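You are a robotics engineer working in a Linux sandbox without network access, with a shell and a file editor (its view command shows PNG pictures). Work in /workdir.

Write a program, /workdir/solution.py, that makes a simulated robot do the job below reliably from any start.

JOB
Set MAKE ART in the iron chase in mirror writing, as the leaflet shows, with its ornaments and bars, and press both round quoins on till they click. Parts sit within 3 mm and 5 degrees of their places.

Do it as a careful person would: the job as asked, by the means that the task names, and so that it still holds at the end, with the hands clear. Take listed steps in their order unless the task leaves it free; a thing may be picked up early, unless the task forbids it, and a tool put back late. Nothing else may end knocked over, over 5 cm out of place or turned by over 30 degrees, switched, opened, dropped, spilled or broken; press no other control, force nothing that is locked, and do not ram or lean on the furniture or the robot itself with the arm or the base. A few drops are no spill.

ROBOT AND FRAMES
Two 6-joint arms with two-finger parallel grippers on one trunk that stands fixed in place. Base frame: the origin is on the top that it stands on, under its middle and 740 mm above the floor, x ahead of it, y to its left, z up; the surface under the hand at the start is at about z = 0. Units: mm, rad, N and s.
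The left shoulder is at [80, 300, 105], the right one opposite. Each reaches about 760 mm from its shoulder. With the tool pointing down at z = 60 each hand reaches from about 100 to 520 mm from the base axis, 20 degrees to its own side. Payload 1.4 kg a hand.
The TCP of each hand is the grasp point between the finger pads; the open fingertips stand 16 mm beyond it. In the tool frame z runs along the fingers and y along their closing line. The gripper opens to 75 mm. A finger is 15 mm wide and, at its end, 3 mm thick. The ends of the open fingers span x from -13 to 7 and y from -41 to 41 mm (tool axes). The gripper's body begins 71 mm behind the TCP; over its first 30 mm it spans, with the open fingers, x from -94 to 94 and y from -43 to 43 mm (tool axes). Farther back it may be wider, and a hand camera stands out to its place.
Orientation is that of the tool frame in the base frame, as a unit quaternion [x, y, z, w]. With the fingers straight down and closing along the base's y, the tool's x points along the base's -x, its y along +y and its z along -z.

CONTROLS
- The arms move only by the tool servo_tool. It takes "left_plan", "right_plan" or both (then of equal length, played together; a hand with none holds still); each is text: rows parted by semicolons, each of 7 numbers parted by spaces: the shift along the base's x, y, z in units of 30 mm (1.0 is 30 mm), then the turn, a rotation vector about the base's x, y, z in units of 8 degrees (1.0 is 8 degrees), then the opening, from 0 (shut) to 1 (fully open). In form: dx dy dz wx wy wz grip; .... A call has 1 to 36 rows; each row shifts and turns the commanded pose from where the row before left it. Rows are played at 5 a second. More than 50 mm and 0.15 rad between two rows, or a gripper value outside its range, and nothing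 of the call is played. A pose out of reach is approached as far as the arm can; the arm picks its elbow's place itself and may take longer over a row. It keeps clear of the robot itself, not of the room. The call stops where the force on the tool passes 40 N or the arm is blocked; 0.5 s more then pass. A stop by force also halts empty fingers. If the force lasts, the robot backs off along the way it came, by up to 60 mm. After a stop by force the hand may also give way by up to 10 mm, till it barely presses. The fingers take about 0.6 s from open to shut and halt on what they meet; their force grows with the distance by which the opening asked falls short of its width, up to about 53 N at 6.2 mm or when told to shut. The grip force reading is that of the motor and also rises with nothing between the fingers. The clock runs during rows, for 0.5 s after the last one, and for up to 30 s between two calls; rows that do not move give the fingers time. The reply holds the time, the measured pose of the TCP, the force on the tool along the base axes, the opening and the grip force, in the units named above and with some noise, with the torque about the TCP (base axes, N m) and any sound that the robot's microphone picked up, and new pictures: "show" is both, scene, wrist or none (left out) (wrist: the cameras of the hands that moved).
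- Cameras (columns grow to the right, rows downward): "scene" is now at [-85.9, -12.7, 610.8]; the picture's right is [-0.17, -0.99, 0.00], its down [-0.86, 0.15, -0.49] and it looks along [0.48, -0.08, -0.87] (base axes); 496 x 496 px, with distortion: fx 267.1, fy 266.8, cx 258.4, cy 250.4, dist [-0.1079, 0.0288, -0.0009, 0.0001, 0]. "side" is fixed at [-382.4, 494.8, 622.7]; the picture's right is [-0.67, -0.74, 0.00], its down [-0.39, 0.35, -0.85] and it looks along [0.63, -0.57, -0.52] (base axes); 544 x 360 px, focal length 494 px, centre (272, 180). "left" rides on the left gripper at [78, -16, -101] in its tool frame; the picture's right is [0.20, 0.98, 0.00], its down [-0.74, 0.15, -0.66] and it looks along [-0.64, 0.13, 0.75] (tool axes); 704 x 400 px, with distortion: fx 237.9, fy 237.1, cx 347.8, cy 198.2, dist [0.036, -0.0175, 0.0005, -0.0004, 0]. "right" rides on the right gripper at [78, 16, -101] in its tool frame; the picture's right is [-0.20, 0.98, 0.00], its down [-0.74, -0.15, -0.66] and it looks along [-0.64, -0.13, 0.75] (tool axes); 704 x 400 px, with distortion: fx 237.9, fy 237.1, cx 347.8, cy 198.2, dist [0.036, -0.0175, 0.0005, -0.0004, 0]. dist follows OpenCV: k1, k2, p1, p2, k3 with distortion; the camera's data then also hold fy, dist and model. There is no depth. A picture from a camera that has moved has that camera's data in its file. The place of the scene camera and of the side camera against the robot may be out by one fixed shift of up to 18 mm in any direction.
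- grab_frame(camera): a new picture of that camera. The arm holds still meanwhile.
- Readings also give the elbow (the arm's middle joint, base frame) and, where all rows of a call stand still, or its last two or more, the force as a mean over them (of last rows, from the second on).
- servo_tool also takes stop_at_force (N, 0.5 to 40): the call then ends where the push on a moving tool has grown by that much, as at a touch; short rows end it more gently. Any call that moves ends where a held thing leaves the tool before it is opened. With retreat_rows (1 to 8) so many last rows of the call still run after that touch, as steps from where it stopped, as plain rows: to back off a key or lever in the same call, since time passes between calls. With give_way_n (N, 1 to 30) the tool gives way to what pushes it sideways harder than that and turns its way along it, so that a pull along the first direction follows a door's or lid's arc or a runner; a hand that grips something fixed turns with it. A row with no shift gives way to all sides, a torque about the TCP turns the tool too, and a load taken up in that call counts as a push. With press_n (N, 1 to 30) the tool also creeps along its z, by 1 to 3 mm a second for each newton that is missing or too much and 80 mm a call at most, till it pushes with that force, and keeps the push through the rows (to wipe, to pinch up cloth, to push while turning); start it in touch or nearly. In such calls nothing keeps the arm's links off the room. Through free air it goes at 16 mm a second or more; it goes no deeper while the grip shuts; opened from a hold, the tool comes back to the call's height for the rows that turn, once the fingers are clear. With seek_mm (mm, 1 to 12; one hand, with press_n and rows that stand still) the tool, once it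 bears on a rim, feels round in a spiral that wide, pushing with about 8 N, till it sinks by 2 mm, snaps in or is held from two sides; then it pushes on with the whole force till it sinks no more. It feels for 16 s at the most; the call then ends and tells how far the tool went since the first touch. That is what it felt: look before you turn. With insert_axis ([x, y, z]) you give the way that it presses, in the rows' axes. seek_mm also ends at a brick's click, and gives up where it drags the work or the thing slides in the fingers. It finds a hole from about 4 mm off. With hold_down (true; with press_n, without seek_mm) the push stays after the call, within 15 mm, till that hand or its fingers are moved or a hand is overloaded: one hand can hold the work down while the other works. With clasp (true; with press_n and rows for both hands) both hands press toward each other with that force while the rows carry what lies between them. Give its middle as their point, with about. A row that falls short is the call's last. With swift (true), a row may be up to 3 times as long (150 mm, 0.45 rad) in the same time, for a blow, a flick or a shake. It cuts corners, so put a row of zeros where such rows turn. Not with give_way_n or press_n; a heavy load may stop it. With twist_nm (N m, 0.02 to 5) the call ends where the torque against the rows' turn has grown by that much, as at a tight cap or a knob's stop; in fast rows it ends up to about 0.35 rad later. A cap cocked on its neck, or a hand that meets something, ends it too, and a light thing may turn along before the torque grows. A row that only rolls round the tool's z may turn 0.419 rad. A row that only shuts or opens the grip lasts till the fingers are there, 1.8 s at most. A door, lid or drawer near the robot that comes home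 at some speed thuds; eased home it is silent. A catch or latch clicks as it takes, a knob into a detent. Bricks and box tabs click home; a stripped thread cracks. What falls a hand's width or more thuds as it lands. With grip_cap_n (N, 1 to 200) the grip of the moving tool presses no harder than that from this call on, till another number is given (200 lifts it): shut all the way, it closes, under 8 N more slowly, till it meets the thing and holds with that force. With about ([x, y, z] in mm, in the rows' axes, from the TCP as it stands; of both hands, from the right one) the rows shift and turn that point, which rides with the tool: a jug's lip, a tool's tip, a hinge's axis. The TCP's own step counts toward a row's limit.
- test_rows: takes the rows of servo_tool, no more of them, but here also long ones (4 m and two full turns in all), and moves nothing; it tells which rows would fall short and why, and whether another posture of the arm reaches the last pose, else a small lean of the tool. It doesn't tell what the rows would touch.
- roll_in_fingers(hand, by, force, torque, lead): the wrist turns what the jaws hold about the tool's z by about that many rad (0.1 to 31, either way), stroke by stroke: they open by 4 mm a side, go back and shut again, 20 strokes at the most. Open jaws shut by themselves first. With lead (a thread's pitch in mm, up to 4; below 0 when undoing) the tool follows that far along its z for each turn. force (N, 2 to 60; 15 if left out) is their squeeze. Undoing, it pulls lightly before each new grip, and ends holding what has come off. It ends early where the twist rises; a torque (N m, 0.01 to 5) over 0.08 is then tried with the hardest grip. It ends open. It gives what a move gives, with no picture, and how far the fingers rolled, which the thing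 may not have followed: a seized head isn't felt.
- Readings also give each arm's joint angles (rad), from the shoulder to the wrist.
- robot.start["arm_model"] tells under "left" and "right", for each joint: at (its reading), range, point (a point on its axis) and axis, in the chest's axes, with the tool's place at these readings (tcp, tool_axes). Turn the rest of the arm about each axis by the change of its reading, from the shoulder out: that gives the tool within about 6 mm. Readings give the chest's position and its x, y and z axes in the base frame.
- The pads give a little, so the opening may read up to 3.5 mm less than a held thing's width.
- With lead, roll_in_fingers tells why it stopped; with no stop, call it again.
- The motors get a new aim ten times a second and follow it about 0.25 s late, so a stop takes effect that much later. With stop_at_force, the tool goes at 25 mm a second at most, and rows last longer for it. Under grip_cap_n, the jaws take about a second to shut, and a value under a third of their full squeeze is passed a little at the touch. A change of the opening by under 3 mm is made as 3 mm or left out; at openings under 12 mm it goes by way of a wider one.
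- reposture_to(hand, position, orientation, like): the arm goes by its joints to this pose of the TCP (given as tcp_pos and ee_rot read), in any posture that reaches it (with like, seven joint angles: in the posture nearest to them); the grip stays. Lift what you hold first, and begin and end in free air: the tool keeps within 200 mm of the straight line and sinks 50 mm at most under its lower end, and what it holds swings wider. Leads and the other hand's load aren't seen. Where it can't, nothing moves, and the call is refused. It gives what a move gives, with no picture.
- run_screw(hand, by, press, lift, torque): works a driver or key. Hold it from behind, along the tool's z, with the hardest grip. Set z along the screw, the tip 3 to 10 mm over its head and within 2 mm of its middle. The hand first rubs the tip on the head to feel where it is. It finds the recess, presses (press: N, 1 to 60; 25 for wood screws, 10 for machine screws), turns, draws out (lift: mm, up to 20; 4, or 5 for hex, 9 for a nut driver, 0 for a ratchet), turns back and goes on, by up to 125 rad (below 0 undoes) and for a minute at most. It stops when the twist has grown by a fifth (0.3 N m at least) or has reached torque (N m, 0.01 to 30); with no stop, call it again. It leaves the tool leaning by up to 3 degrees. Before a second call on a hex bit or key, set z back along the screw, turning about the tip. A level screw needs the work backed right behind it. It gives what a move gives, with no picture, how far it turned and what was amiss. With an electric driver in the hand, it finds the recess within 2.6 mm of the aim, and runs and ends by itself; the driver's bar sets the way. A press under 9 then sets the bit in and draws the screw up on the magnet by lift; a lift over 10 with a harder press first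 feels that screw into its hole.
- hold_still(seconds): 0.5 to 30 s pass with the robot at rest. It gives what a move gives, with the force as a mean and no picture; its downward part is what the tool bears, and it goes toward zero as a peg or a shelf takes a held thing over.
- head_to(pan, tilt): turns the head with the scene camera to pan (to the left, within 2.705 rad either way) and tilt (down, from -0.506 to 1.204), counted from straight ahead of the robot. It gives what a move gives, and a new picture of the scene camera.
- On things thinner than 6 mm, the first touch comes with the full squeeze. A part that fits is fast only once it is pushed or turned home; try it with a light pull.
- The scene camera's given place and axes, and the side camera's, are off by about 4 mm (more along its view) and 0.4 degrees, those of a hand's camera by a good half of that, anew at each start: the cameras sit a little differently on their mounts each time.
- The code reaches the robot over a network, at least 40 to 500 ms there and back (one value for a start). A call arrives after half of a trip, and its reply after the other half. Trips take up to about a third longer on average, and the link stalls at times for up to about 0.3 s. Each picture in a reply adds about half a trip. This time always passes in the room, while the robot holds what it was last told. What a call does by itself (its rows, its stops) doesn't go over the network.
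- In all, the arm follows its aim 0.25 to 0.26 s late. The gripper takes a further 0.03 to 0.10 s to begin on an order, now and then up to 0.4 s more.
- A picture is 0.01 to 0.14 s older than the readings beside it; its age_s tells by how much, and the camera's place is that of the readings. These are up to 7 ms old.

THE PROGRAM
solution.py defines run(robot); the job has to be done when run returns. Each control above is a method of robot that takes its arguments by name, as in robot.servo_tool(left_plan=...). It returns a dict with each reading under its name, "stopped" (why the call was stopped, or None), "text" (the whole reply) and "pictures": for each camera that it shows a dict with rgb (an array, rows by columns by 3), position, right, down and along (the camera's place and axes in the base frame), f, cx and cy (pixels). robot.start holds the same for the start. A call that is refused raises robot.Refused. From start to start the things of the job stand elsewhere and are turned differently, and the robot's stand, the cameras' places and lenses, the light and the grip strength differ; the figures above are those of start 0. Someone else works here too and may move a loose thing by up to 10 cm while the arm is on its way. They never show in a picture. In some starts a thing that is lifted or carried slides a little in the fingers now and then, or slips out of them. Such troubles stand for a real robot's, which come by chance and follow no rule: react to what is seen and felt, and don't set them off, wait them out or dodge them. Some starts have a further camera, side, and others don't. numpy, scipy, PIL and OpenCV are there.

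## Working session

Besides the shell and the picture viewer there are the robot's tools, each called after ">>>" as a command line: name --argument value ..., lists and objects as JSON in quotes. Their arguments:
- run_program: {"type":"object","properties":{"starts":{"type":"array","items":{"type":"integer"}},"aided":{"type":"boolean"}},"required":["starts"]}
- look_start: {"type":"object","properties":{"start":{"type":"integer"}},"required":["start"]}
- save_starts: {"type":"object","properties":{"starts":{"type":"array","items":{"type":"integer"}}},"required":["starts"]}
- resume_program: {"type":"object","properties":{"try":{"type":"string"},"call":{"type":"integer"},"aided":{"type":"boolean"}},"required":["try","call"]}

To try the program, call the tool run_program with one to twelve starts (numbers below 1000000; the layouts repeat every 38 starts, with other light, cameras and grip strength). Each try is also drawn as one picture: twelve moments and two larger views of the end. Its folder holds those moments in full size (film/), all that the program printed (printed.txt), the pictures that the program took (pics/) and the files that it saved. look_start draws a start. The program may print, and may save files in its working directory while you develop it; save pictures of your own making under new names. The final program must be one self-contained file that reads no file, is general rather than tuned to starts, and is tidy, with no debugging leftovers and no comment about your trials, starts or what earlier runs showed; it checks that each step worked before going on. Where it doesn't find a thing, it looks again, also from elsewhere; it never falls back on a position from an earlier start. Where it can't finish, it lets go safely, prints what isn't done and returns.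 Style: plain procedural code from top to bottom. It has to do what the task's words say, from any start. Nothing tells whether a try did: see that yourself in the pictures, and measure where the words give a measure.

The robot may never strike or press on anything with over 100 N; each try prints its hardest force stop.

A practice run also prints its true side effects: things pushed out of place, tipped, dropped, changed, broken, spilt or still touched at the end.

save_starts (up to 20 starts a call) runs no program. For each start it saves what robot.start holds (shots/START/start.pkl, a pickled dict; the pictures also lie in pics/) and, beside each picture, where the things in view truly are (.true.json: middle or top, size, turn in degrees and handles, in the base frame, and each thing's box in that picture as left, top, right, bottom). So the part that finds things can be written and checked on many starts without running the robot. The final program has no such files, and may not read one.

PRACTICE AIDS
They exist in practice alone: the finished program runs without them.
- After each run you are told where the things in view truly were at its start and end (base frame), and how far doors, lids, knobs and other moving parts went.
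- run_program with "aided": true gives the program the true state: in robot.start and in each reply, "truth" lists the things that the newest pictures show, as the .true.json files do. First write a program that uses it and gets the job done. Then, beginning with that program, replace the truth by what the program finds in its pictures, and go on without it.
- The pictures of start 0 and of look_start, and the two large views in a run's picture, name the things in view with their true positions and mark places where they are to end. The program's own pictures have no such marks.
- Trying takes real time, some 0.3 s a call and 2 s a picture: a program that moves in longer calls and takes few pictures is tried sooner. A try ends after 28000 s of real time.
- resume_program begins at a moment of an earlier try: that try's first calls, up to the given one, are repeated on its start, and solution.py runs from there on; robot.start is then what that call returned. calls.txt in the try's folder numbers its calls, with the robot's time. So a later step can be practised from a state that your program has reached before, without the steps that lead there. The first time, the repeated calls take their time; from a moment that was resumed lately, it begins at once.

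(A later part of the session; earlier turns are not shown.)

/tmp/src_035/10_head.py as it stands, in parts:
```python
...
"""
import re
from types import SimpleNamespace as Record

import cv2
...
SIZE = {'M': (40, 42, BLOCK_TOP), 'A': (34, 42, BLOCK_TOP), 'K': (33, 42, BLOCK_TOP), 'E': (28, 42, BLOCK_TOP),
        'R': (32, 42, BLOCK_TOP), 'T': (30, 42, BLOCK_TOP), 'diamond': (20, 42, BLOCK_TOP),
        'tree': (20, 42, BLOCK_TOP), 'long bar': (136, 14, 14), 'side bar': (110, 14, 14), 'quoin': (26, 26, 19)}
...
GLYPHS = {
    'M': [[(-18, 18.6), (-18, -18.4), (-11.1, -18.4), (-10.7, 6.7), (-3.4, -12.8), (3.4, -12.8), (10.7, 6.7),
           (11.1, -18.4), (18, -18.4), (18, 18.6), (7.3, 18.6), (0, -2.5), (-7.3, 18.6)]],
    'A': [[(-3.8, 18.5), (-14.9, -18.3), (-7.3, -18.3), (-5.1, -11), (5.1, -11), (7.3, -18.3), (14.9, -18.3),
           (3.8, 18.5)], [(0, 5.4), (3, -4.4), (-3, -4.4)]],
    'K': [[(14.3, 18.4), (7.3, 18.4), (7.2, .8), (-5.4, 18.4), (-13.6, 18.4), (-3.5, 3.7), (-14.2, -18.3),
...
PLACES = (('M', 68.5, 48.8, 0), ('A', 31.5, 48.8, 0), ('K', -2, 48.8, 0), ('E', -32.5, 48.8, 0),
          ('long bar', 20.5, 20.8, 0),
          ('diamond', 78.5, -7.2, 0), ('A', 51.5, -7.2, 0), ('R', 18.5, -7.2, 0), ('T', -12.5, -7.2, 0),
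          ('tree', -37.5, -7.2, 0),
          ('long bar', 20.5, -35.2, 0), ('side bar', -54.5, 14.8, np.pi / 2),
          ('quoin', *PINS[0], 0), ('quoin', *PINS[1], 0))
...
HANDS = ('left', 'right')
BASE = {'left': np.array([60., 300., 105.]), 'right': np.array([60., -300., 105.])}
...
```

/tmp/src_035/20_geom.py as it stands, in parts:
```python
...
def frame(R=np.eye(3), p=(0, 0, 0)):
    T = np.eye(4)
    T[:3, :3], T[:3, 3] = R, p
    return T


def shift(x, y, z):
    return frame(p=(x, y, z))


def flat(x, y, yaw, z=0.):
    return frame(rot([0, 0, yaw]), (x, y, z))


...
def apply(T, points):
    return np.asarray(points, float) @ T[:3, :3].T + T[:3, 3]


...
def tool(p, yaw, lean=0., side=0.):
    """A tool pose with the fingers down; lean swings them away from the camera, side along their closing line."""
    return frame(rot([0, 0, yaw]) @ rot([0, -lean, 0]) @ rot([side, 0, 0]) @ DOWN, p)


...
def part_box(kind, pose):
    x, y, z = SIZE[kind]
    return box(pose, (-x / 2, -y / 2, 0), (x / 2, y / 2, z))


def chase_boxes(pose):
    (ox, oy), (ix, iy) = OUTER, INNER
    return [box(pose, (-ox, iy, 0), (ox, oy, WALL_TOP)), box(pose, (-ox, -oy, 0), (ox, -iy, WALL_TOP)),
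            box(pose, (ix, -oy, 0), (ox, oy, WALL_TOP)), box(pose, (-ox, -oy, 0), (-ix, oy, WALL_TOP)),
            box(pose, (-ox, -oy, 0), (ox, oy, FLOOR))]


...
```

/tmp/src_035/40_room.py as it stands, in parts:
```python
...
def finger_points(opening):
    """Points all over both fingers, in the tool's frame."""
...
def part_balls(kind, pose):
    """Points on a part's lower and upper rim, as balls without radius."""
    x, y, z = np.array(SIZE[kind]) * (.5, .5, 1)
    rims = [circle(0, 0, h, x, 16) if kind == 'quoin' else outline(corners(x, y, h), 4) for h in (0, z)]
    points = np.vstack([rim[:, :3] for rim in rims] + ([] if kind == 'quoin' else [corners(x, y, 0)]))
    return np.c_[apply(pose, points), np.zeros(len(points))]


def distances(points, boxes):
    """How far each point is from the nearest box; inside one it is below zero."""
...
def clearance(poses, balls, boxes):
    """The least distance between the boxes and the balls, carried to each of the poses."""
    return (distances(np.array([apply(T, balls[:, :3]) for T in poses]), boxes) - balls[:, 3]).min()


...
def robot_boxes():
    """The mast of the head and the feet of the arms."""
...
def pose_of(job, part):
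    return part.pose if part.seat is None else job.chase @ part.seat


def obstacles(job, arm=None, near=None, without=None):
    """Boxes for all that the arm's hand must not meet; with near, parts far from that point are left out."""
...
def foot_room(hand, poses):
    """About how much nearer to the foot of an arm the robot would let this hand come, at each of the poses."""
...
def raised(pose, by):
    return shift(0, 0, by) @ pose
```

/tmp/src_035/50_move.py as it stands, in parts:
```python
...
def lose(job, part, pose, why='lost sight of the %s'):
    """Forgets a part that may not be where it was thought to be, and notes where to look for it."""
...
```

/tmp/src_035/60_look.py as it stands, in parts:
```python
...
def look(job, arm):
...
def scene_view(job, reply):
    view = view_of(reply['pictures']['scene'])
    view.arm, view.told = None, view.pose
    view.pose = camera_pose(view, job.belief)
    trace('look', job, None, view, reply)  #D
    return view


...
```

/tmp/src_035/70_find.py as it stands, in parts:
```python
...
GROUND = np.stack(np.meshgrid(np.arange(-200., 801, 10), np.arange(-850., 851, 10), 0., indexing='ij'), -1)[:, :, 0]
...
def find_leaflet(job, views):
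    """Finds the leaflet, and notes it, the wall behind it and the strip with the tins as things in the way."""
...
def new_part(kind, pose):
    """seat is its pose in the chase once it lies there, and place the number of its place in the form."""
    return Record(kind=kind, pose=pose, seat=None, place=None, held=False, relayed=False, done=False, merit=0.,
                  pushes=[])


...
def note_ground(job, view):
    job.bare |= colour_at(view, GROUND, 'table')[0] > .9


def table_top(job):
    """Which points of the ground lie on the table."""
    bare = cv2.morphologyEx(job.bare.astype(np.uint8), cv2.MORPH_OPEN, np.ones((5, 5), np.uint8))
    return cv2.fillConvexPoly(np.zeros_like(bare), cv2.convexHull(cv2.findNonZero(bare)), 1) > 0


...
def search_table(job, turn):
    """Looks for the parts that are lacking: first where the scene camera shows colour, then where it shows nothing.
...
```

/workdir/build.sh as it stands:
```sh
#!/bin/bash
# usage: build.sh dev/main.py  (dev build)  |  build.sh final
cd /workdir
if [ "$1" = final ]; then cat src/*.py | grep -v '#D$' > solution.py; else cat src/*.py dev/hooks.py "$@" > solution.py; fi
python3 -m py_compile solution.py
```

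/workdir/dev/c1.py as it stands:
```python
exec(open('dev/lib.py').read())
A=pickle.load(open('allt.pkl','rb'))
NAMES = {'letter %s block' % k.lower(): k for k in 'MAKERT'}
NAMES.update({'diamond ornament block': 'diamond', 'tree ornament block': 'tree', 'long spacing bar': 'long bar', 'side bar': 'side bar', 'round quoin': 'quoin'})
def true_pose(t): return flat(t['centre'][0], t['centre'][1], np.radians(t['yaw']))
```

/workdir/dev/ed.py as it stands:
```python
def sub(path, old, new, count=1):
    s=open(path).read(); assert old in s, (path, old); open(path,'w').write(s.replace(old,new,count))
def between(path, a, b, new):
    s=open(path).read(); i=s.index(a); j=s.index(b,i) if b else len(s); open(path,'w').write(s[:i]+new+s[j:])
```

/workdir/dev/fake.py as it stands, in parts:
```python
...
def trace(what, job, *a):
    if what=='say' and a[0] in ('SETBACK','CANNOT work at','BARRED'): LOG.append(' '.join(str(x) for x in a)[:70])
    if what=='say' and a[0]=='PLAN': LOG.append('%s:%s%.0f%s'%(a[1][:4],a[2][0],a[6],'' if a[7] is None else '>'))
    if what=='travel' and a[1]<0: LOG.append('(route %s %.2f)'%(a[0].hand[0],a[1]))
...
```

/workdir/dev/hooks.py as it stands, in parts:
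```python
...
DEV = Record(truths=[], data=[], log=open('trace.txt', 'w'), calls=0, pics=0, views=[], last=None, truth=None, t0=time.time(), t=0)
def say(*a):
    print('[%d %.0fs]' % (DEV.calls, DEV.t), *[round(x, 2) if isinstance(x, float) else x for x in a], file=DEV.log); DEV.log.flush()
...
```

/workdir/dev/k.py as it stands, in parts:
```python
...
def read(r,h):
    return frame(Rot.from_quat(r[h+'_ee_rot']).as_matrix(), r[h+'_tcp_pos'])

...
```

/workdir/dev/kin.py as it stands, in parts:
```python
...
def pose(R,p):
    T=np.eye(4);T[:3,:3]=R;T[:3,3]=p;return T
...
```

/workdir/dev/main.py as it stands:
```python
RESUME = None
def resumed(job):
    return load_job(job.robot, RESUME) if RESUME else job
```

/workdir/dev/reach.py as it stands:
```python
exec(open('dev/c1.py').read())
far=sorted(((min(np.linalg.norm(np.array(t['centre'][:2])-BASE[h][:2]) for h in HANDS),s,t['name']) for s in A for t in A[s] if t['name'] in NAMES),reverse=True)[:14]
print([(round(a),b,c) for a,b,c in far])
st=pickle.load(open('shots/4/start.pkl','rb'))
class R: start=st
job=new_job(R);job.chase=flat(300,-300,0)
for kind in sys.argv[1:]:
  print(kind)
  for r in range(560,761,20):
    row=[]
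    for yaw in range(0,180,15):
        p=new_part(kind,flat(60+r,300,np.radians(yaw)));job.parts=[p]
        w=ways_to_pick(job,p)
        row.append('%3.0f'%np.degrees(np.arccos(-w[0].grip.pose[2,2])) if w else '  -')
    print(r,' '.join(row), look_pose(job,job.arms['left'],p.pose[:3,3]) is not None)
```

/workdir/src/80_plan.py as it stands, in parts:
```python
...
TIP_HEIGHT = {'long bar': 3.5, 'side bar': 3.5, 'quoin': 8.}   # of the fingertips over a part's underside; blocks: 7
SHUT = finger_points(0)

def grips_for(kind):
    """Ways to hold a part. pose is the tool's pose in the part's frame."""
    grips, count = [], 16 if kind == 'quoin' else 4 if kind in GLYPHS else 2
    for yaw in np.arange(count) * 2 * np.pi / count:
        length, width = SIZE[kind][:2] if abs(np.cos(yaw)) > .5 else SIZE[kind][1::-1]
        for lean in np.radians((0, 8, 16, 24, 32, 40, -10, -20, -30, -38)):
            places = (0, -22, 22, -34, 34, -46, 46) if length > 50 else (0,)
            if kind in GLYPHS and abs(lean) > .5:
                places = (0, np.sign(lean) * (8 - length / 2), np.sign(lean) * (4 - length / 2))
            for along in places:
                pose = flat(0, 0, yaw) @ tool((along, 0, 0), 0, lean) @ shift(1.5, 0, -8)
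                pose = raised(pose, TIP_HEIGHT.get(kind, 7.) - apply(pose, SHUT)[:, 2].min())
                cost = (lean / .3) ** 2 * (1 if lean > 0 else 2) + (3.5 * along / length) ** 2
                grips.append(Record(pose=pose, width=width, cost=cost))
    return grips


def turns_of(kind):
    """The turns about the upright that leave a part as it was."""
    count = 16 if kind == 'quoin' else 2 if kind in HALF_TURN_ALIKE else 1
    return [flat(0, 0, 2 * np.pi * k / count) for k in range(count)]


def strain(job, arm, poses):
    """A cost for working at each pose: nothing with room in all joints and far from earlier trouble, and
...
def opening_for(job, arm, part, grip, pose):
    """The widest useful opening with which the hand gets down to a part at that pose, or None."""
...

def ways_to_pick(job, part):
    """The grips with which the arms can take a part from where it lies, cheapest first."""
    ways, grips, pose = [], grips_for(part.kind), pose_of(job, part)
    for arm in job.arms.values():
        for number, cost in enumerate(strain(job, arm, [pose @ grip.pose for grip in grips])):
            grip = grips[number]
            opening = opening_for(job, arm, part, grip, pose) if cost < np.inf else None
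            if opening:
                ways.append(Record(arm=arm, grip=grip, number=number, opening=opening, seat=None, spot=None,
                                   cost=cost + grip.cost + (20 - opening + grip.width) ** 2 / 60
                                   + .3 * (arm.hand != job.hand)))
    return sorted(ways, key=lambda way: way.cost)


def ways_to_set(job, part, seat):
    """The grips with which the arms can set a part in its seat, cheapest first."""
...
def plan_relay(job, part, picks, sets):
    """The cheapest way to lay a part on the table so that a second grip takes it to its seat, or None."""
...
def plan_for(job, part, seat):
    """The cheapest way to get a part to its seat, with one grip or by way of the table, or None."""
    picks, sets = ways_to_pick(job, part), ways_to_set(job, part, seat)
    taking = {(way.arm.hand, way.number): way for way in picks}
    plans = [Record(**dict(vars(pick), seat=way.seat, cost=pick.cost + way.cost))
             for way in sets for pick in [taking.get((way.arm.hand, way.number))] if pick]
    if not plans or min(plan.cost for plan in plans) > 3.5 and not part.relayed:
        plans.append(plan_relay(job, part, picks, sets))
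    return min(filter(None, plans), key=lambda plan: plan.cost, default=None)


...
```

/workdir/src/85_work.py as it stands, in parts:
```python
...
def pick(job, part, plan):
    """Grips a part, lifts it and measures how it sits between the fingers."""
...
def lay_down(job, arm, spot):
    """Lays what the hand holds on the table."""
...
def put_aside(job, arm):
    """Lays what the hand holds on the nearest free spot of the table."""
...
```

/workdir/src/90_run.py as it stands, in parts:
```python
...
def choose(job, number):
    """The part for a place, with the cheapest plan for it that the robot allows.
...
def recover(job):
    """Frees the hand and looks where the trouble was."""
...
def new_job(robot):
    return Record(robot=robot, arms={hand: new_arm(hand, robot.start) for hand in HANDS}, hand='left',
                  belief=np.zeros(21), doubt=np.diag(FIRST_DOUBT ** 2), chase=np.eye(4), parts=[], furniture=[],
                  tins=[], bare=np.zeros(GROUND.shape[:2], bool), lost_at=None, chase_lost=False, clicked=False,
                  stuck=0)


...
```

```bash
cd /workdir && for s in 11 19; do grep -A16 DRAG runs/038_start$s/trace.txt | grep -v 'travel\|look #\|STATE' | cut -c1-170 | head -62; echo ======; done
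```

```text
[81 132s] DRAG T left [663.68 283.07  -1.86] [73.91 30.61  0.  ] 45.84 [-0.13  0.71 -0.04 -1.47  0.07 -1.43]
[82 137s]   send left [646.1  280.03  63.31] lag [  4. -18.   5.  -5.   8.  -5.] F [6.45, -1.12, 0.13] open 0.0 39.4
[83 138s]   send left [646.1  280.03  63.28] lag [  4. -18.   5.  -5.   7.  -5.] F [4.62, -0.71, -0.28] open 0.0 39.4
[83 138s]  fit T share 0.91 155 d [ -1.36  -0.57  -0.17  -0.32  -0.33 -10.96] sd [0.36 0.31 0.4  5.05 5.96 8.39] at [664.54 281.87  -0.17] 102.68
[83 138s] reads T 0.91 0.91
[83 138s]  settle 0 3.29 21.16 True
[84 141s]   send left [649.18 278.57  42.49] lag [ 3. 14.  3. -6. -1.  5.] F [-3.19, 0.29, 1.42] open 0.0 39.8
[84 141s]  settle 1 0.07 0.22 True
[85 146s]   send left [714.72 306.56  15.18] lag [  8.  25. -10.  12.  -8.  -8.] F [-8.0, -0.58, 0.76] open 0.0 39.7
[86 148s]   send left [716.2  307.81  56.68] lag [  3. -20. -17.  19.  -3.  -2.] F [1.33, -0.39, -2.29] open 0.0 39.0
[86 148s] SETBACK dragged T
[87 150s]   send left [717.28 307.79  64.06] lag [  3. -20.  10.  -4.  -2.  -0.] F [2.39, -0.06, -0.73] open 75.0 0.0
[88 152s]   send left [715.59 307.92  79.01] lag [  3. -23.   6.  -0.  -2.  -1.] F [6.62, -0.61, -0.24] open 75.0 0.0
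[89 156s]   send left [615.54 310.5  127.23] lag [  4. -16.  -3.   8.  -4.   4.] F [5.16, -0.35, 1.4] open 75.0 0.1
--
[90 157s] DRAG T left [671.81 283.5   -0.92] [-80.   0.   0.] 45.84 [-0.03  0.84 -0.41 -1.23  0.    0.  ]
[91 160s]   send left [664.37 283.17  67.42] lag [ -4. -17.  10. -11.  -2.   6.] F [4.79, 0.59, 0.39] open 0.0 39.6
[92 161s]   send left [664.37 283.07  67.52] lag [ -4. -17.  10. -11.  -3.   6.] F [3.76, 0.57, 0.74] open 0.0 39.8
[92 161s]  fit T share 0.9 151 d [  0.33   2.14   0.24   2.27   1.26 -12.6 ] sd [0.1  0.46 0.25 4.68 4.78 4.75] at [669.65 283.34   0.24] 102.51
[92 161s] reads T 0.89 0.89
[92 161s]  settle 0 0.64 23.65 False
[93 163s]   send left [662.94 282.99  42.43] lag [ -4.  10.  21. -18.   7.   4.] F [0.4, 0.55, 1.68] open 0.0 39.6
[93 163s]  settle 1 1.4 -1.5 True
[94 168s]   send left [573.6  284.56  16.33] lag [ -5. -19.  17. -12.   4.   0.] F [5.23, 0.33, -0.8] open 0.0 39.8
[95 170s]   send left [575.3  283.55  57.97] lag [ -3. -17. -13.  19.   2.  -1.] F [0.01, 0.44, -2.38] open 0.0 39.6
[95 170s] SETBACK dragged T
[96 172s]   send left [575.25 283.11  59.5 ] lag [ -3. -18.  -5.   7.   5.   0.] F [-1.17, 0.42, -2.04] open 75.0 0.0
[97 174s]   send left [519.25 285.39 132.87] lag [  8.  11.   0.   4. -11.  -7.] F [-6.02, -0.14, -2.4] open 75.0 0.0
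[98 175s]   send left [519.24 285.38 132.86] lag [  7.  11.   0.   4. -10.  -7.] F [-4.83, -0.34, -2.05] open 75.0 0.1
--
[99 175s] DRAG long bar left [ 44.66 -76.32   1.01] [ -0. -40.   0.] 0.0 [-1.49  0.44  0.09 -0.53 -0.    1.49]
[100 175s] TEXT test_rows ['every row is in reach']
[101 175s] TEXT test_rows ['every row is in reach']
[102 183s]   send left [ 45.36 -71.08  65.1 ] lag [ -4. -13.   9.  -4.  -1.   8.] F [0.73, -3.73, 0.17] open 0.0 42.8
[103 184s]   send left [ 45.36 -71.08  65.1 ] lag [ -4. -13.   9.  -4.  -1.   8.] F [0.81, -3.24, 0.12] open 0.0 43.0
[103 184s]  fit long bar share 0.93 161 d [-0.39  0.51  2.22 -0.5  -0.63  2.66] sd [0.22 0.25 0.61 6.04 6.07 3.08] at [ 44.04 -76.48   2.22] 67.53
[103 184s]  settle 0 3.55 22.89 False
[104 184s] TEXT test_rows ['every row is in reach']
[105 186s]   send left [ 45.74 -73.    42.17] lag [ -4.  10.  12. -12.   5.   9.] F [1.12, 0.47, 1.66] open 0.0 43.2
[105 186s]  settle 1 1.49 -0.05 True
[106 186s] TEXT test_rows ['every row is in reach']
[107 190s]   send left [  46.48 -100.11   33.5 ] lag [ -6.  33.  -3. -57.   9.  14.] F [0.29, 6.99, 3.39] open 0.0 43.2
[108 190s] TEXT test_rows ['every row is in reach']
[109 192s]   send left [  47.16 -101.89   58.77] lag [-5. 13.  3. -1.  4.  5.] F [-0.11, 3.65, -0.1] open 0.0 42.4
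[109 192s] SETBACK dragged long bar
--
[111 194s] DRAG long bar left [ 129.03 -151.75    0.38] [36.96 15.31  0.  ] 20.05 [-1.43  0.59 -0.13 -0.8   0.04  0.1 ]
[112 194s] TEXT test_rows ['every row is in reach']
[113 194s] TEXT test_rows ['every row is in reach']
[114 200s]   send left [ 127.94 -146.9    64.28] lag [  1. -11.   6.  -8.   1.  -6.] F [-0.24, -4.29, 0.89] open 0.0 42.0
[115 201s]   send left [ 127.94 -146.9    64.28] lag [  1. -11.   6.  -8.   1.  -6.] F [0.22, -3.86, 0.4] open 0.0 41.9
[115 201s]  fit long bar share 0.75 138 d [-1.41 -0.48  1.36 -0.19  0.47  4.37] sd [0.26 0.45 0.74 6.29 6.05 4.18] at [ 128.98 -153.24    1.36] 69.47
[115 201s]  fit long bar share 0.75 138 d [-1.32 -0.21  1.81 -0.71  0.55  4.41] sd [0.25 0.49 0.81 6.3  6.05 4.16] at [ 128.75 -153.06    1.81] 69.47
[115 201s]  settle 0 4.13 23.19 False
[116 201s] TEXT test_rows ['every row is in reach']
[117 203s]   send left [ 127.13 -148.24   40.44] lag [-8. 15.  7. -9. -3. -3.] F [0.1, -0.41, 1.67] open 0.0 41.7
[117 203s]  settle 1 2.56 -0.67 True
[118 203s] TEXT test_rows ['every row is in reach']
[119 204s]   send left [ 126.23 -149.62   38.61] lag [ -5.  14.   0.  -3. -14.   4.] F [0.78, -1.3, 1.56] open 0.0 41.4
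[119 204s]  settle 2 0.92 -2.47 True
[120 204s] TEXT test_rows ['every row is in reach']
--
======
[82 152s] DRAG E left [489.21 -21.63   0.63] [ 91.92 -91.92   0.  ] 45.84 [-0.77  0.49  0.32 -1.6   0.12 -1.38]
[83 152s] TEXT test_rows ['every row is in reach']
[84 152s] TEXT test_rows ['every row is in reach']
[85 161s]   send left [475.19 -14.5   67.38] lag [ -3.  14. -14.  11.   7.  -3.] F [-3.37, 3.52, -0.35] open 0.0 39.1
[86 162s]   send left [475.19 -14.6   67.48] lag [ -3.  14. -12.   9.   7.  -4.] F [-2.72, 2.94, -0.13] open 0.0 39.6
[86 162s]  fit E share 0.89 159 d [-5.1   2.35 -1.03  0.07 -0.41 18.92] sd [0.15 0.56 0.5  5.17 5.48 6.36] at [483.59 -21.68  -1.03] 26.3
[86 162s] reads E 0.75 0.75
[86 162s]  settle 0 5.15 26.31 False
[87 164s]   send left [468.35 -12.25  40.03] lag [ -6.  16.  11. -17.  10.   7.] F [0.58, 0.37, 2.09] open 0.0 39.6
[87 164s]  settle 1 2.55 -1.32 True
[88 166s]   send left [468.24 -12.23  37.86] lag [ -3.  10.  10. -20.   3.   4.] F [-0.91, 2.09, 1.4] open 0.0 39.4
[88 166s]  settle 2 2.69 -3.5 True
[89 167s]   send left [468.61 -13.43  38.82] lag [ -2.  10.   9. -19.   1.  -7.] F [-0.12, 0.69, 0.99] open 0.0 39.3
[89 167s]  settle 3 1.61 -2.45 True
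[90 174s]   send left [ 553.38 -102.3    13.01] lag [  1.  22. -10.   8. -15.   5.] F [-5.8, 6.08, 0.24] open 0.0 39.8
--
[99 194s] DRAG long bar right [ 600.52 -428.19    0.01] [120.1  -49.75   0.  ] 54.43 [-0.31  0.55  0.29 -1.78  0.08 -0.74]
[100 194s] TEXT test_rows ['every row is in reach']
[101 194s] TEXT test_rows ['every row is in reach']
[102 199s]   send right [ 585.02 -425.49   58.12] lag [  5.  15. -13. -10.   4.  -8.] F [-5.02, 0.99, 0.2] open 0.0 39.6
[103 200s]   send right [ 585.12 -425.5    58.21] lag [  4.  15. -12. -11.   5.  -6.] F [-3.34, 0.81, 0.06] open 0.0 38.8
[103 200s] OVERHANG long bar 4 0.87
[103 200s]  fit long bar share 0.87 160 d [-3.57 -2.91  1.57 -1.25 -1.72 -8.15] sd [0.49 0.25 0.52 5.73 5.88 3.01] at [ 595.98 -428.96    1.57] -29.97
[103 200s]  settle 0 3.6 22.16 False
[104 202s]   send right [ 578.07 -425.93   34.04] lag [ -5.  19.   2. -11.   8.  -6.] F [0.23, 0.43, 2.16] open 0.0 39.0
[104 202s]  settle 1 3.98 -2.11 True
[105 203s]   send right [ 580.1  -427.85   35.35] lag [ -1.  16.   0. -10.   3.   1.] F [0.18, 0.37, 1.25] open 0.0 39.5
[105 203s]  settle 2 1.88 -0.55 True
[106 210s]   send right [ 694.85 -474.87   16.88] lag [ -0.  36.  -8.  11. -12.   9.] F [-9.47, 2.84, 2.62] open 0.0 39.8
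[107 212s]   send right [ 693.63 -476.22   59.21] lag [ -2. -11. -22.  10.   0.   4.] F [-3.18, 0.71, -2.23] open 0.0 39.3
[107 212s] SETBACK dragged long bar
--
[111 220s] DRAG long bar right [ 431.15 -460.56    0.4 ] [-36.96  15.31   0.  ] 20.05 [-0.41  0.4   0.16 -0.9   0.01  0.04]
[112 224s]   send right [ 426.12 -459.24   63.73] lag [ -5.  -8.   1. -10.  10.   7.] F [4.06, -1.13, 0.53] open 0.0 39.5
[113 225s]   send right [ 426.12 -459.24   63.73] lag [ -5.  -8.   1. -10.   9.   7.] F [3.59, -1.21, 0.66] open 0.0 39.0
[113 225s]  fit long bar share 0.98 180 d [-1.37 -0.01  0.91 -1.09 -1.18 -0.58] sd [0.29 0.23 0.63 5.52 5.34 2.35] at [ 429.78 -460.38    0.91] -7.77
[113 225s]  settle 0 2.44 23.08 False
[114 227s]   send right [ 426.66 -460.11   40.04] lag [ -3.  10.  13. -14.   8.   1.] F [0.14, 0.13, 1.56] open 0.0 39.2
[114 227s]  settle 1 1.84 -0.63 True
[115 231s]   send right [ 398.44 -447.55   32.92] lag [-3. 11. 16. 34.  4. -2.] F [3.69, -1.4, 2.18] open 0.0 39.5
[116 233s]   send right [ 397.98 -447.16   58.94] lag [ -3.  22. -14.   7.   3.  -1.] F [-3.79, 1.2, -0.79] open 0.0 39.1
[116 233s] SETBACK dragged long bar
[117 235s]   send right [ 398.06 -447.18   59.1 ] lag [ -3.  21. -13.   7.   3.  -2.] F [-2.04, 1.04, -0.54] open 74.9 0.0
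[118 237s]   send right [ 383.63 -440.42  133.35] lag [ 1. 15. -3. -5. -3. -8.] F [-5.51, 1.68, -2.57] open 74.9 0.1
[119 238s]   send right [ 383.73 -440.42  133.35] lag [ 1. 13. -2. -5. -3. -7.] F [-4.43, 1.55, -1.87] open 74.9 0.0
--
[123 242s] DRAG side bar left [ 514.08 -187.74   -0.09] [36.96 15.31  0.  ] 54.43 [-0.77  0.94 -0.41 -1.48 -0.    0.8 ]
[124 242s] TEXT test_rows ['every row is in reach']
[125 242s] TEXT test_rows ['every row is in reach']
[126 251s]   send left [ 503.28 -179.12   59.66] lag [ -5.  19. -17.  11.   4.  10.] F [-6.07, 5.75, -0.68] open 0.0 37.5
[127 252s]   send left [ 503.28 -179.12   59.66] lag [ -5.  18. -15.  10.   4.   9.] F [-4.56, 4.28, -0.27] open 0.0 37.5
[127 252s]  fit side bar share 0.99 152 d [-1.09 10.92 -0.21  3.11 -2.5   9.99] sd [0.56 0.4  0.44 6.19 4.56 4.2 ] at [ 520.28 -178.68   -0.21] -39.55
[127 252s]  settle 0 11.93 25.49 False
[128 254s]   send left [ 508.71 -168.29   32.15] lag [  4.  16.  10. -14.  -3.  -3.] F [-0.01, -0.43, 1.88] open 0.0 38.1
[128 254s]  settle 1 2.62 -2.22 True
[129 256s]   send left [ 510.05 -169.59   31.71] lag [  4.  12.  10. -10.  -3.   7.] F [0.38, -0.6, 1.12] open 0.0 37.3
[129 256s]  settle 2 0.69 -2.55 True
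[130 259s]   send left [ 534.9  -157.23   13.08] lag [12. 28. -1.  9. 33. -9.] F [-8.94, 5.85, 2.22] open 0.0 37.5
[131 262s]   send left [ 536.71 -154.57   58.85] lag [  4. -16. -14.   4.   3.  -4.] F [-2.02, 1.72, -2.34] open 0.0 38.2
[131 262s] SETBACK dragged side bar
[132 264s]   send left [ 536.72 -154.18   59.56] lag [  3. -15. -11.  -0.   5.  -4.] F [-0.18, -0.12, -1.53] open 74.5 0.2
--
======
```

```bash
cd /workdir && cp -r src /tmp/src_drag && cp /tmp/src_035/*.py src/ && cat > dev/moved.py <<'EOF'
exec(open('dev/c1.py').read())
rng=np.random.default_rng(int(sys.argv[1]));N=int(sys.argv[2]);bad=[];tot=0
for s in range(int(sys.argv[1])%2,38,2):
    st=pickle.load(open(f'shots/{s}/start.pkl','rb'))
    class R: start=st
    job=new_job(R);v=scene_view(job,st);assert find_leaflet(job,[v]);note_ground(job,v)
    job.chase=[true_pose(t) for t in A[s] if 'chase' in t['name']][0]
    parts=[new_part(NAMES[t['name']],true_pose(t)) for t in A[s] if t['name'] in NAMES]
    for a in job.arms.values(): a.rest=np.sign(BASE[a.hand][1])*.9
    for p in parts:
        home=p.pose;n=0
        for _ in range(60):
            a,d=rng.uniform(0,2*np.pi),rng.uniform(50,100)
            p.pose=shift(d*np.cos(a),d*np.sin(a),0)@home@flat(0,0,rng.uniform(-.2,.2));job.parts=parts
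            rim=part_balls(p.kind,p.pose)
            others=[part_box(o.kind,o.pose) for o in parts if o is not p]+chase_boxes(job.chase)+robot_boxes()+job.furniture+job.tins
            gap=clearance([np.eye(4)],rim,others)
            if gap<10: continue
            tot+=1;n+=1
            ways=ways_to_pick(job,p)
            ways=[w for w in ways if foot_room(w.arm.hand,(p.pose@w.grip.pose)[None])[0]>-3]
            r=min(np.linalg.norm(p.pose[:2,3]-BASE[h][:2]) for h in HANDS)
            if not ways: bad.append((s,p.kind,p.pose[:2,3].round(),round(r),round(gap)));print(*bad[-1],flush=True)
            if n==N: break
        p.pose=home
print(len(bad),'of',tot)
EOF
(time python3 dev/moved.py 0 4 > /tmp/m0.txt) 2>&1 | grep real & python3 dev/moved.py 1 4 > /tmp/m1.txt; wait; cat /tmp/m0.txt /tmp/m1.txt
```

```text
real	8m37.098s
4 T [686. 380.] 632 97
4 T [702. 416.] 653 127
32 R [757. 253.] 699 21
32 R [712. 239.] 654 46
4 of 1060
1 quoin [138. 334.] 85 13
11 T [733. 329.] 673 69
11 T [719. 278.] 660 47
11 T [707. 377.] 652 121
17 long bar [ 418. -752.] 576 122
19 quoin [ 695. -250.] 637 45
6 of 1063
```

```bash
cd /workdir && python3 - <<'EOF'
exec(open('dev/ed.py').read())
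between('src/80_plan.py','def grips_for(kind):','def turns_of(kind):','''def grips_for(kind, leans=(0, 8, 16, 24, 32, 40, -10, -20, -30, -38), sides=(0,)):
    """Ways to hold a part with the hand tilted by those degrees. pose is the tool's pose in the part's frame."""
    grips, count = [], 16 if kind == 'quoin' else 4 if kind in GLYPHS else 2
    for yaw, lean, side in product(np.arange(count) * 2 * np.pi / count, np.radians(leans), np.radians(sides)):
        length, width = SIZE[kind][:2] if abs(np.cos(yaw)) > .5 else SIZE[kind][1::-1]
        places = (0, -22, 22, -34, 34, -46, 46) if length > 50 else (0,)
        if kind in GLYPHS and abs(lean) > .5:
            places = (0, np.sign(lean) * (8 - length / 2), np.sign(lean) * (4 - length / 2))
        for along in places:
            pose = flat(0, 0, yaw) @ tool((along, 0, 0), 0, lean, side) @ shift(1.5, 0, -8)
            pose = raised(pose, TIP_HEIGHT.get(kind, 7.) - apply(pose, SHUT)[:, 2].min())
            pose = raised(pose, max(0, 2.5 - apply(pose, finger_points(width + 14))[:, 2].min()) if side else 0)
            cost = (lean / .3) ** 2 * (1 if lean > 0 else 2) + (3.5 * along / length) ** 2 + (side / .1) ** 2
            grips.append(Record(pose=pose, width=width, cost=cost))
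    return grips


''')
sub('src/10_head.py','import re\n','import re\nfrom itertools import product\n')
sub('src/80_plan.py','''def ways_to_pick(job, part):
    """The grips with which the arms can take a part from where it lies, cheapest first."""
    ways, grips, pose = [], grips_for(part.kind), pose_of(job, part)''','''def ways_to_pick(job, part, grips):
    """Those of the grips with which the arms can take a part from where it lies, cheapest first."""
    ways, pose = [], pose_of(job, part)''')
sub('src/80_plan.py','''    """The cheapest way to get a part to its seat, with one grip or by way of the table, or None."""
    picks, sets = ways_to_pick(job, part), ways_to_set(job, part, seat)
''','''    """The cheapest way to get a part to its seat, with one grip or by way of the table, or None.
    Grips that tilt far or sideways serve only to fetch a part that no other grip reaches."""
    picks, sets = ways_to_pick(job, part, grips_for(part.kind)), ways_to_set(job, part, seat)
    if not picks:
        picks = ways_to_pick(job, part, grips_for(part.kind, (0, 16, 32, 40, 48), (0, -9, 9, -17, 17)))
        return plan_relay(job, part, picks, sets)
''')
EOF
sed -i 's/w=ways_to_pick(job,p)/w=ways_to_pick(job,p,grips_for(kind,(0,16,32,40,48),(0,-9,9,-17,17)))/; s/range(560,761,20)/range(580,721,20)/; s/range(0,180,15)/range(0,91,15)/' dev/reach.py
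sed -i "s/row.append('%3.0f'%np.degrees(np.arccos(-w\[0\].grip.pose\[2,2\])) if w else '  -')/row.append('%3.0f,%3.0f'%(np.degrees(np.arcsin(abs(w[0].grip.pose[2,0]))),np.degrees(np.arcsin(w[0].grip.pose[2,1]))) if w else '      -')/" dev/reach.py
python3 dev/reach.py T "long bar" quoin | tail -n +2
```

```text
T
580  32,  0  32,  0  40,  0  32,  8  40,  0  32,  0  32,  0 True
600  40,  0  40,  0  40,  0  40, -7  40,  0  40,  0  40,  0 True
620  40,  0  48,  0  48,  0  48, -6  48,  0  40,  0  40,  0 True
640  48,  0  48,  0  48, -6  48,  6  48,  6  48,  0  48,  0 True
660  48,  0  48, -6  48, -6  48, 11  48,  6  48,  0  48,  0 True
680       -  48, -6  48,-11  48, 11  48, 11  48,  6  48,  0 True
700       -       -       -       -       -       -       - True
720       -       -       -       -       -       -       - True
long bar
580  32,  0  32,  0  32,  0  40,  0  40, -7  32,-14  48,-11 True
600  32,  0  32,  0  32,  0  32, -8  48, -6  48,-11       - True
620  32,  0  40,  0  40,  0  40, -7  40,-13       -       - True
640  40,  0  40,  0  48,  0  48, -6  48,-11       -       - True
660  40,  0  48,  0  48,  0  48, -6  48,-11       -       - True
680  48,  0  48,  0  48, -6  48,-11       -       -       - True
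700  48,  0  48, -6  48, -6       -       -       -       - True
720       -  48,-11       -       -       -       -       - True
quoin
580  40,  0  40,  0  40,  0  40,  0  40,  0  40,  0  40,  0 True
600  40,  0  40,  0  40,  0  40,  0  40,  0  40,  0  40,  0 True
620  48,  0  48,  0  48,  0  48,  0  48,  0  48,  0  48,  0 True
640  48,  0  48,  0  48,  0  48,  0  48,  0  48,  0  48,  0 True
660  48,  0  48,  0  48,  0  48,  0  48,  0  48,  0  48,  0 True
680       -       -       -       -       -       -       - True
700       -       -       -       -       -       -       - True
720       -       -       -       -       -       -       - True
```

```bash
cd /workdir && cat > dev/fart.py <<'EOF'
LOOSE = loose_parts
def set_form(job):
    global loose_parts
    search_table(job, 0)
    far = lambda p: -min(np.linalg.norm(p.pose[:2, 3] - BASE[h][:2]) for h in HANDS)
    chosen = sorted((p for p in job.parts if p.kind in GLYPHS), key=far)[:2] + [min((p for p in job.parts if p.kind in kinds), key=far) for kinds in (('long bar', 'side bar'), ('quoin',))]
    def truth(kind, where):
        T = [t for t in DEV.truth if NAMES.get(t['name']) == kind]
        t = min(T, key=lambda t: np.linalg.norm(t['centre'][:2] - where[:2]), default=None)
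        return t and (t['centre'], t['yaw'], t['tilt'])
    tilt = lambda g: (np.degrees(np.arcsin(abs(g.pose[2, 0]))).round(), np.degrees(np.arcsin(g.pose[2, 1])).round())
    for n, (kind, where) in enumerate([(p.kind, p.pose[:3, 3]) for p in chosen]):
        try:
            part = min(LOOSE(job, kind), key=lambda p: np.linalg.norm(p.pose[:3, 3] - where))
            ways = ways_to_pick(job, part, grips_for(kind, (48,), (-17, 17) if n % 2 else (-9, 9)))[:30]
            best = None
            for way in ways:
                b = BASE[way.arm.hand]
                spots = np.array([flat(b[0] + r * np.cos(a), b[1] + r * np.sin(a), y) for r in (600, 620, 640, 655, 670) for a in np.arange(-1.2, 1.21, .1) for y in np.arange(12) * np.pi / 6])
                table = GROUND[table_top(job)]
                spots = spots[np.isfinite(strain(job, way.arm, spots @ way.grip.pose))]
                if not len(spots): continue
                spots = spots[distances(spots[:, :3, 3] + (0, 0, 5), obstacles(job, without=part) + job.tins) > 85]
                for sp in sorted(spots, key=lambda T: far(Record(pose=T))):
                    if (np.linalg.norm(table - sp[:3, 3], axis=1) < 80).sum() > 190 and opening_for(job, way.arm, part, way.grip, sp):
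                        if best is None or far(Record(pose=sp)) < best[0] - 1: best = far(Record(pose=sp)), way, sp
                        break
            if best is None: print('no far spot', kind); continue
            r, way, sp = best
            say('PLAN out', kind, tilt(way.grip), r)
            pick(job, part, way); lay_down(job, way.arm, sp); where = sp[:3, 3]
            try: lose(job, part, sp)
            except Setback: recover(job)
            print('out', kind, tilt(way.grip), 'r %.0f' % -r, where.round(), 'truly', truth(kind, where))
        except Setback as e:
            print('setback out', e); say('SETBACK', e); recover(job); continue
        number = [p[0] for p in PLACES].index(kind)
        for attempt in range(3):
            try:
                loose_parts = lambda job, kind=None: [p for p in LOOSE(job, kind) if np.linalg.norm(p.pose[:3, 3] - where) < 40]
                trace('state', job, number, kind)
                part, plan = choose(job, number)
                say('PLAN', kind, tilt(plan.grip), plan.arm.hand, plan.grip.cost, plan.grip.width, plan.opening, plan.cost)
                pick(job, part, plan)
                if plan.spot is not None: lay_down(job, plan.arm, plan.spot)
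                else: put_aside(job, plan.arm)
                look(job, plan.arm)
                print('  back', kind, tilt(plan.grip), 'attempt', attempt, part.pose[:3, 3].round(), truth(kind, part.pose[:3, 3]))
                break
            except Setback as e:
                print('  setback', e); say('SETBACK', e); loose_parts = LOOSE; recover(job)
            except GiveUp as e:
                print('  giveup', e); say('SETBACK GIVEUP', e); break
        loose_parts = LOOSE
def open_places(job): return []
def judge(job): pass
EOF
./build.sh dev/main.py dev/fart.py
```

```text
(no output)
```

>>> run_program --starts '[4,11,19,32]' --aided true

```text
start 4: the program ran to its end; ended at 493 s after 266 calls; force stops 0; side effects: none; picture: runs/039_start4/film.png
truly, at the start (base frame, mm): iron chase middle [364.0, 12.0, 8.0], turned 146.0 degrees; letter m block middle [558.0, 315.0, 12.0], turned 114.0 degrees; letter a block middle [421.0, 445.0, 12.0], turned -90.0 degrees; letter k block middle [388.0, 205.0, 12.0], turned -35.0 degrees; letter e block middle [293.0, 225.0, 12.0], turned -112.0 degrees; diamond ornament block middle [384.0, 300.0, 12.0], turned -10.0 degrees; letter a block middle [596.0, 248.0, 12.0], turned -116.0 degrees; letter r block middle [259.0, 384.0, 12.0], turned -63.0 degrees; letter t block middle [640.0, 437.0, 12.0], turned 144.0 degrees; tree ornament block middle [531.0, 445.0, 12.0], turned -114.0 degrees; long spacing bar middle [99.0, -52.0, 7.0], turned -120.0 degrees; long spacing bar middle [175.0, -78.0, 7.0], turned 34.0 degrees; side bar middle [234.0, 152.0, 7.0], turned -57.0 degrees; round quoin middle [191.0, 80.0, 10.0], turned -66.0 degrees; round quoin middle [197.0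, -221.0, 10.0], turned 65.0 degrees; leaflet middle [484.0, -220.0, 133.0], turned -134.0 degrees
truly, at the end (base frame, mm): iron chase middle [364.0, 12.0, 8.0], turned 146.0 degrees; letter m block middle [558.0, 315.0, 12.0], turned 114.0 degrees; letter a block middle [421.0, 445.0, 12.0], turned -90.0 degrees; letter k block middle [388.0, 205.0, 12.0], turned -35.0 degrees; letter e block middle [293.0, 225.0, 12.0], turned -112.0 degrees; diamond ornament block middle [384.0, 300.0, 12.0], turned -10.0 degrees; letter a block middle [454.0, 261.0, 12.0], turned -121.0 degrees; letter r block middle [259.0, 384.0, 12.0], turned -63.0 degrees; letter t block middle [455.0, 172.0, 12.0], turned -179.0 degrees; tree ornament block middle [531.0, 445.0, 12.0], turned -114.0 degrees; long spacing bar middle [455.0, 380.0, 7.0], turned 0.0 degrees; long spacing bar middle [175.0, -78.0, 7.0], turned 34.0 degrees; side bar middle [234.0, 152.0, 7.0], turned -57.0 degrees; round quoin middle [282.0, -98.0, 10.0], turned 15.0 degrees; round quoin middle [197.0, -221.0, 10.0], turned 65.0 degrees; leaflet middle [484.0, -220.0, 133.0], turned -134.0 degrees
out T (np.float64(48.0), np.float64(6.0)) r 670 [717. 433.   0.] truly ([703.0, 438.0, 12.0], -172.0, 0)
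  back T (np.float64(48.0), np.float64(0.0)) attempt 0 [463. 168.   0.] ([455.0, 172.0, 12.0], -179.0, 0)
out A (np.float64(48.0), np.float64(-11.0)) r 670 [717. 433.   0.] truly ([705.0, 435.0, 12.0], -74.0, 0)
  back A (np.float64(48.0), np.float64(0.0)) attempt 0 [463. 259.   0.] ([454.0, 261.0, 12.0], -121.0, 0)
out long bar (np.float64(48.0), np.float64(6.0)) r 670 [717. 433.   0.] truly ([709.0, 444.0, 7.0], 7.0, 0)
  back long bar (np.float64(40.0), np.float64(0.0)) attempt 0 [461. 379.   0.] ([455.0, 380.0, 7.0], 0.0, 0)
out quoin (np.float64(48.0), np.float64(11.0)) r 670 [717. 433.   0.] truly ([703.0, 438.0, 10.0], 61.0, 0)
  back quoin (np.float64(48.0), np.float64(0.0)) attempt 0 [ 282. -103.    0.] ([282.0, -98.0, 10.0], 15.0, 0)
The form is set and both quoins have clicked.

start 11: the program ran to its end; ended at 293 s after 164 calls; force stops 0; side effects: none; picture: runs/039_start11/film.png
truly, at the start (base frame, mm): iron chase middle [320.0, 36.0, 8.0], turned -135.0 degrees; letter m block middle [348.0, 232.0, 12.0], turned 28.0 degrees; letter a block middle [485.0, 282.0, 12.0], turned 43.0 degrees; letter k block middle [519.0, 227.0, 12.0], turned -11.0 degrees; letter e block middle [553.0, 164.0, 12.0], turned 64.0 degrees; diamond ornament block middle [401.0, 183.0, 12.0], turned 2.0 degrees; letter a block middle [501.0, 377.0, 12.0], turned 65.0 degrees; letter r block middle [258.0, 203.0, 12.0], turned -121.0 degrees; letter t block middle [669.0, 292.0, 12.0], turned 103.0 degrees; tree ornament block middle [615.0, 122.0, 12.0], turned 56.0 degrees; long spacing bar middle [57.0, -75.0, 7.0], turned -112.0 degrees; long spacing bar middle [141.0, -150.0, 7.0], turned -110.0 degrees; side bar middle [221.0,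 -318.0, 7.0], turned -28.0 degrees; round quoin middle [223.0, -241.0, 10.0], turned 120.0 degrees; round quoin middle [351.0, -104.0, 10.0], turned 33.0 degrees; leaflet middle [525.0, -140.0, 133.0], turned -129.0 degrees
truly, at the end (base frame, mm): iron chase middle [320.0, 36.0, 8.0], turned -135.0 degrees; letter m block middle [348.0, 232.0, 12.0], turned 28.0 degrees; letter a block middle [485.0, 282.0, 12.0], turned 43.0 degrees; letter k block middle [519.0, 227.0, 12.0], turned -11.0 degrees; letter e block middle [553.0, 164.0, 12.0], turned 64.0 degrees; diamond ornament block middle [401.0, 183.0, 12.0], turned 2.0 degrees; letter a block middle [501.0, 377.0, 12.0], turned 65.0 degrees; letter r block middle [258.0, 203.0, 12.0], turned -121.0 degrees; letter t block middle [406.0, 294.0, 12.0], turned 82.0 degrees; tree ornament block middle [615.0, 122.0, 12.0], turned 56.0 degrees; long spacing bar middle [57.0, -75.0, 7.0], turned -112.0 degrees; long spacing bar middle [141.0, -150.0, 7.0], turned -110.0 degrees; side bar middle [221.0, -318.0, 7.0], turned -28.0 degrees; round quoin middle [223.0, -241.0, 10.0], turned 120.0 degrees; round quoin middle [404.0, 387.0, 10.0], turned 79.0 degrees; leaflet middle [525.0, -140.0, 133.0], turned -129.0 degrees
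out T (np.float64(48.0), np.float64(-6.0)) r 670 [717. 433.   0.] truly ([720.0, 441.0, 12.0], 113.0, 0)
  back T (np.float64(48.0), np.float64(-6.0)) attempt 0 [400. 290.   0.] ([406.0, 294.0, 12.0], 82.0, 0)
no far spot tree
no far spot long bar
out quoin (np.float64(48.0), np.float64(11.0)) r 670 [717. 433.   0.] truly ([717.0, 446.0, 10.0], 125.0, 0)
  back quoin (np.float64(48.0), np.float64(6.0)) attempt 0 [399. 379.   0.] ([404.0, 387.0, 10.0], 79.0, 0)
The form is set and both quoins have clicked.

start 19: the program ran to its end; ended at 328 s after 167 calls; force stops 0; side effects: none; picture: runs/039_start19/film.png
truly, at the start (base frame, mm): iron chase middle [352.0, -188.0, 8.0], turned -54.0 degrees; letter m block middle [193.0, -27.0, 12.0], turned 3.0 degrees; letter a block middle [76.0, -108.0, 12.0], turned 81.0 degrees; letter k block middle [275.0, 77.0, 12.0], turned -82.0 degrees; letter e block middle [492.0, -15.0, 12.0], turned 27.0 degrees; diamond ornament block middle [117.0, -58.0, 12.0], turned -140.0 degrees; letter a block middle [146.0, 156.0, 12.0], turned 99.0 degrees; letter r block middle [309.0, -2.0, 12.0], turned -50.0 degrees; letter t block middle [411.0, 15.0, 12.0], turned 32.0 degrees; tree ornament block middle [445.0, 179.0, 12.0], turned 149.0 degrees; long spacing bar middle [450.0, -446.0, 7.0], turned -6.0 degrees; long spacing bar middle [615.0, -409.0, 7.0], turned 152.0 degrees; side bar middle [532.0, -170.0, 7.0], turned 142.0 degrees; round quoin middle [640.0, -262.0, 10.0], turned 63.0 degrees; round quoin middle [563.0, -304.0, 10.0], turned -70.0 degrees; ink tin middle [409.0, 367.0, 28.0], turned 45.0 degrees
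truly, at the end (base frame, mm): iron chase middle [352.0, -188.0, 8.0], turned -54.0 degrees; letter m block middle [193.0, -27.0, 12.0], turned 3.0 degrees; letter a block middle [76.0, -108.0, 12.0], turned 81.0 degrees; letter k block middle [275.0, 77.0, 12.0], turned -82.0 degrees; letter e block middle [492.0, -15.0, 12.0], turned 27.0 degrees; diamond ornament block middle [117.0, -58.0, 12.0], turned -140.0 degrees; letter a block middle [146.0, 156.0, 12.0], turned 99.0 degrees; letter r block middle [309.0, -2.0, 12.0], turned -50.0 degrees; letter t block middle [421.0, -353.0, 12.0], turned -15.0 degrees; tree ornament block middle [445.0, 179.0, 12.0], turned 149.0 degrees; long spacing bar middle [450.0, -446.0, 7.0], turned -6.0 degrees; long spacing bar middle [558.0, -825.0, 7.0], turned 148.0 degrees; side bar middle [532.0, -170.0, 7.0], turned 142.0 degrees; round quoin middle [557.0, -756.0, 10.0], turned 16.0 degrees; round quoin middle [563.0, -304.0, 10.0], turned -70.0 degrees; ink tin middle [268.0, 508.0, 28.0], turned 45.0 degrees
no far spot E
out T (np.float64(48.0), np.float64(11.0)) r 670 [ 527. -781.    0.] truly ([561.0, -760.0, 12.0], -75.0, 0)
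  back T (np.float64(48.0), np.float64(11.0)) attempt 0 [ 403. -370.    0.] ([421.0, -353.0, 12.0], -15.0, 0)
out long bar (np.float64(48.0), np.float64(-6.0)) r 670 [ 527. -781.    0.] truly ([559.0, -758.0, 7.0], 145.0, 0)
  setback lost sight of the long bar
  giveup no long bar is to be seen
out quoin (np.float64(48.0), np.float64(-11.0)) r 670 [ 527. -781.    0.] truly ([557.0, -756.0, 10.0], 16.0, 0)
  giveup no quoin is to be seen
The form is set and both quoins have clicked.

start 32: the program ran to its end; ended at 227 s after 130 calls; force stops 0; side effects: none; picture: runs/039_start32/film.png
truly, at the start (base frame, mm): iron chase middle [338.0, 57.0, 8.0], turned -132.0 degrees; letter m block middle [529.0, 88.0, 12.0], turned 118.0 degrees; letter a block middle [418.0, 416.0, 12.0], turned 72.0 degrees; letter k block middle [477.0, 11.0, 12.0], turned 102.0 degrees; letter e block middle [628.0, 197.0, 12.0], turned 148.0 degrees; diamond ornament block middle [264.0, 181.0, 12.0], turned -62.0 degrees; letter a block middle [505.0, 257.0, 12.0], turned -61.0 degrees; letter r block middle [664.0, 271.0, 12.0], turned -179.0 degrees; letter t block middle [376.0, 507.0, 12.0], turned 122.0 degrees; tree ornament block middle [413.0, 214.0, 12.0], turned -37.0 degrees; long spacing bar middle [117.0, 71.0, 7.0], turned 44.0 degrees; long spacing bar middle [241.0, 274.0, 7.0], turned -110.0 degrees; side bar middle [168.0, -179.0, 7.0], turned 75.0 degrees; round quoin middle [251.0, -82.0, 10.0], turned 86.0 degrees; round quoin middle [402.0, -75.0, 10.0], turned 92.0 degrees; leaflet middle [511.0, -175.0, 133.0], turned -131.0 degrees
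truly, at the end (base frame, mm): iron chase middle [338.0, 57.0, 8.0], turned -132.0 degrees; letter m block middle [529.0, 88.0, 12.0], turned 118.0 degrees; letter a block middle [418.0, 416.0, 12.0], turned 72.0 degrees; letter k block middle [477.0, 11.0, 12.0], turned 102.0 degrees; letter e block middle [628.0, 197.0, 12.0], turned 148.0 degrees; diamond ornament block middle [264.0, 181.0, 12.0], turned -62.0 degrees; letter a block middle [505.0, 257.0, 12.0], turned -61.0 degrees; letter r block middle [664.0, 271.0, 12.0], turned -179.0 degrees; letter t block middle [376.0, 507.0, 12.0], turned 122.0 degrees; tree ornament block middle [413.0, 214.0, 12.0], turned -37.0 degrees; long spacing bar middle [727.0, 427.0, 7.0], turned -157.0 degrees; long spacing bar middle [241.0, 274.0, 7.0], turned -110.0 degrees; side bar middle [168.0, -179.0, 7.0], turned 75.0 degrees; round quoin middle [251.0, -82.0, 10.0], turned 86.0 degrees; round quoin middle [319.0, -133.0, 10.0], turned -25.0 degrees; leaflet middle [511.0, -175.0, 133.0], turned -131.0 degrees
no far spot R
no far spot E
out long bar (np.float64(48.0), np.float64(-6.0)) r 670 [717. 433.   0.] truly ([727.0, 427.0, 7.0], -157.0, 0)
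  giveup no long bar is to be seen
setback out the left hand did not get through
The form is set and both quoins have clicked.
```

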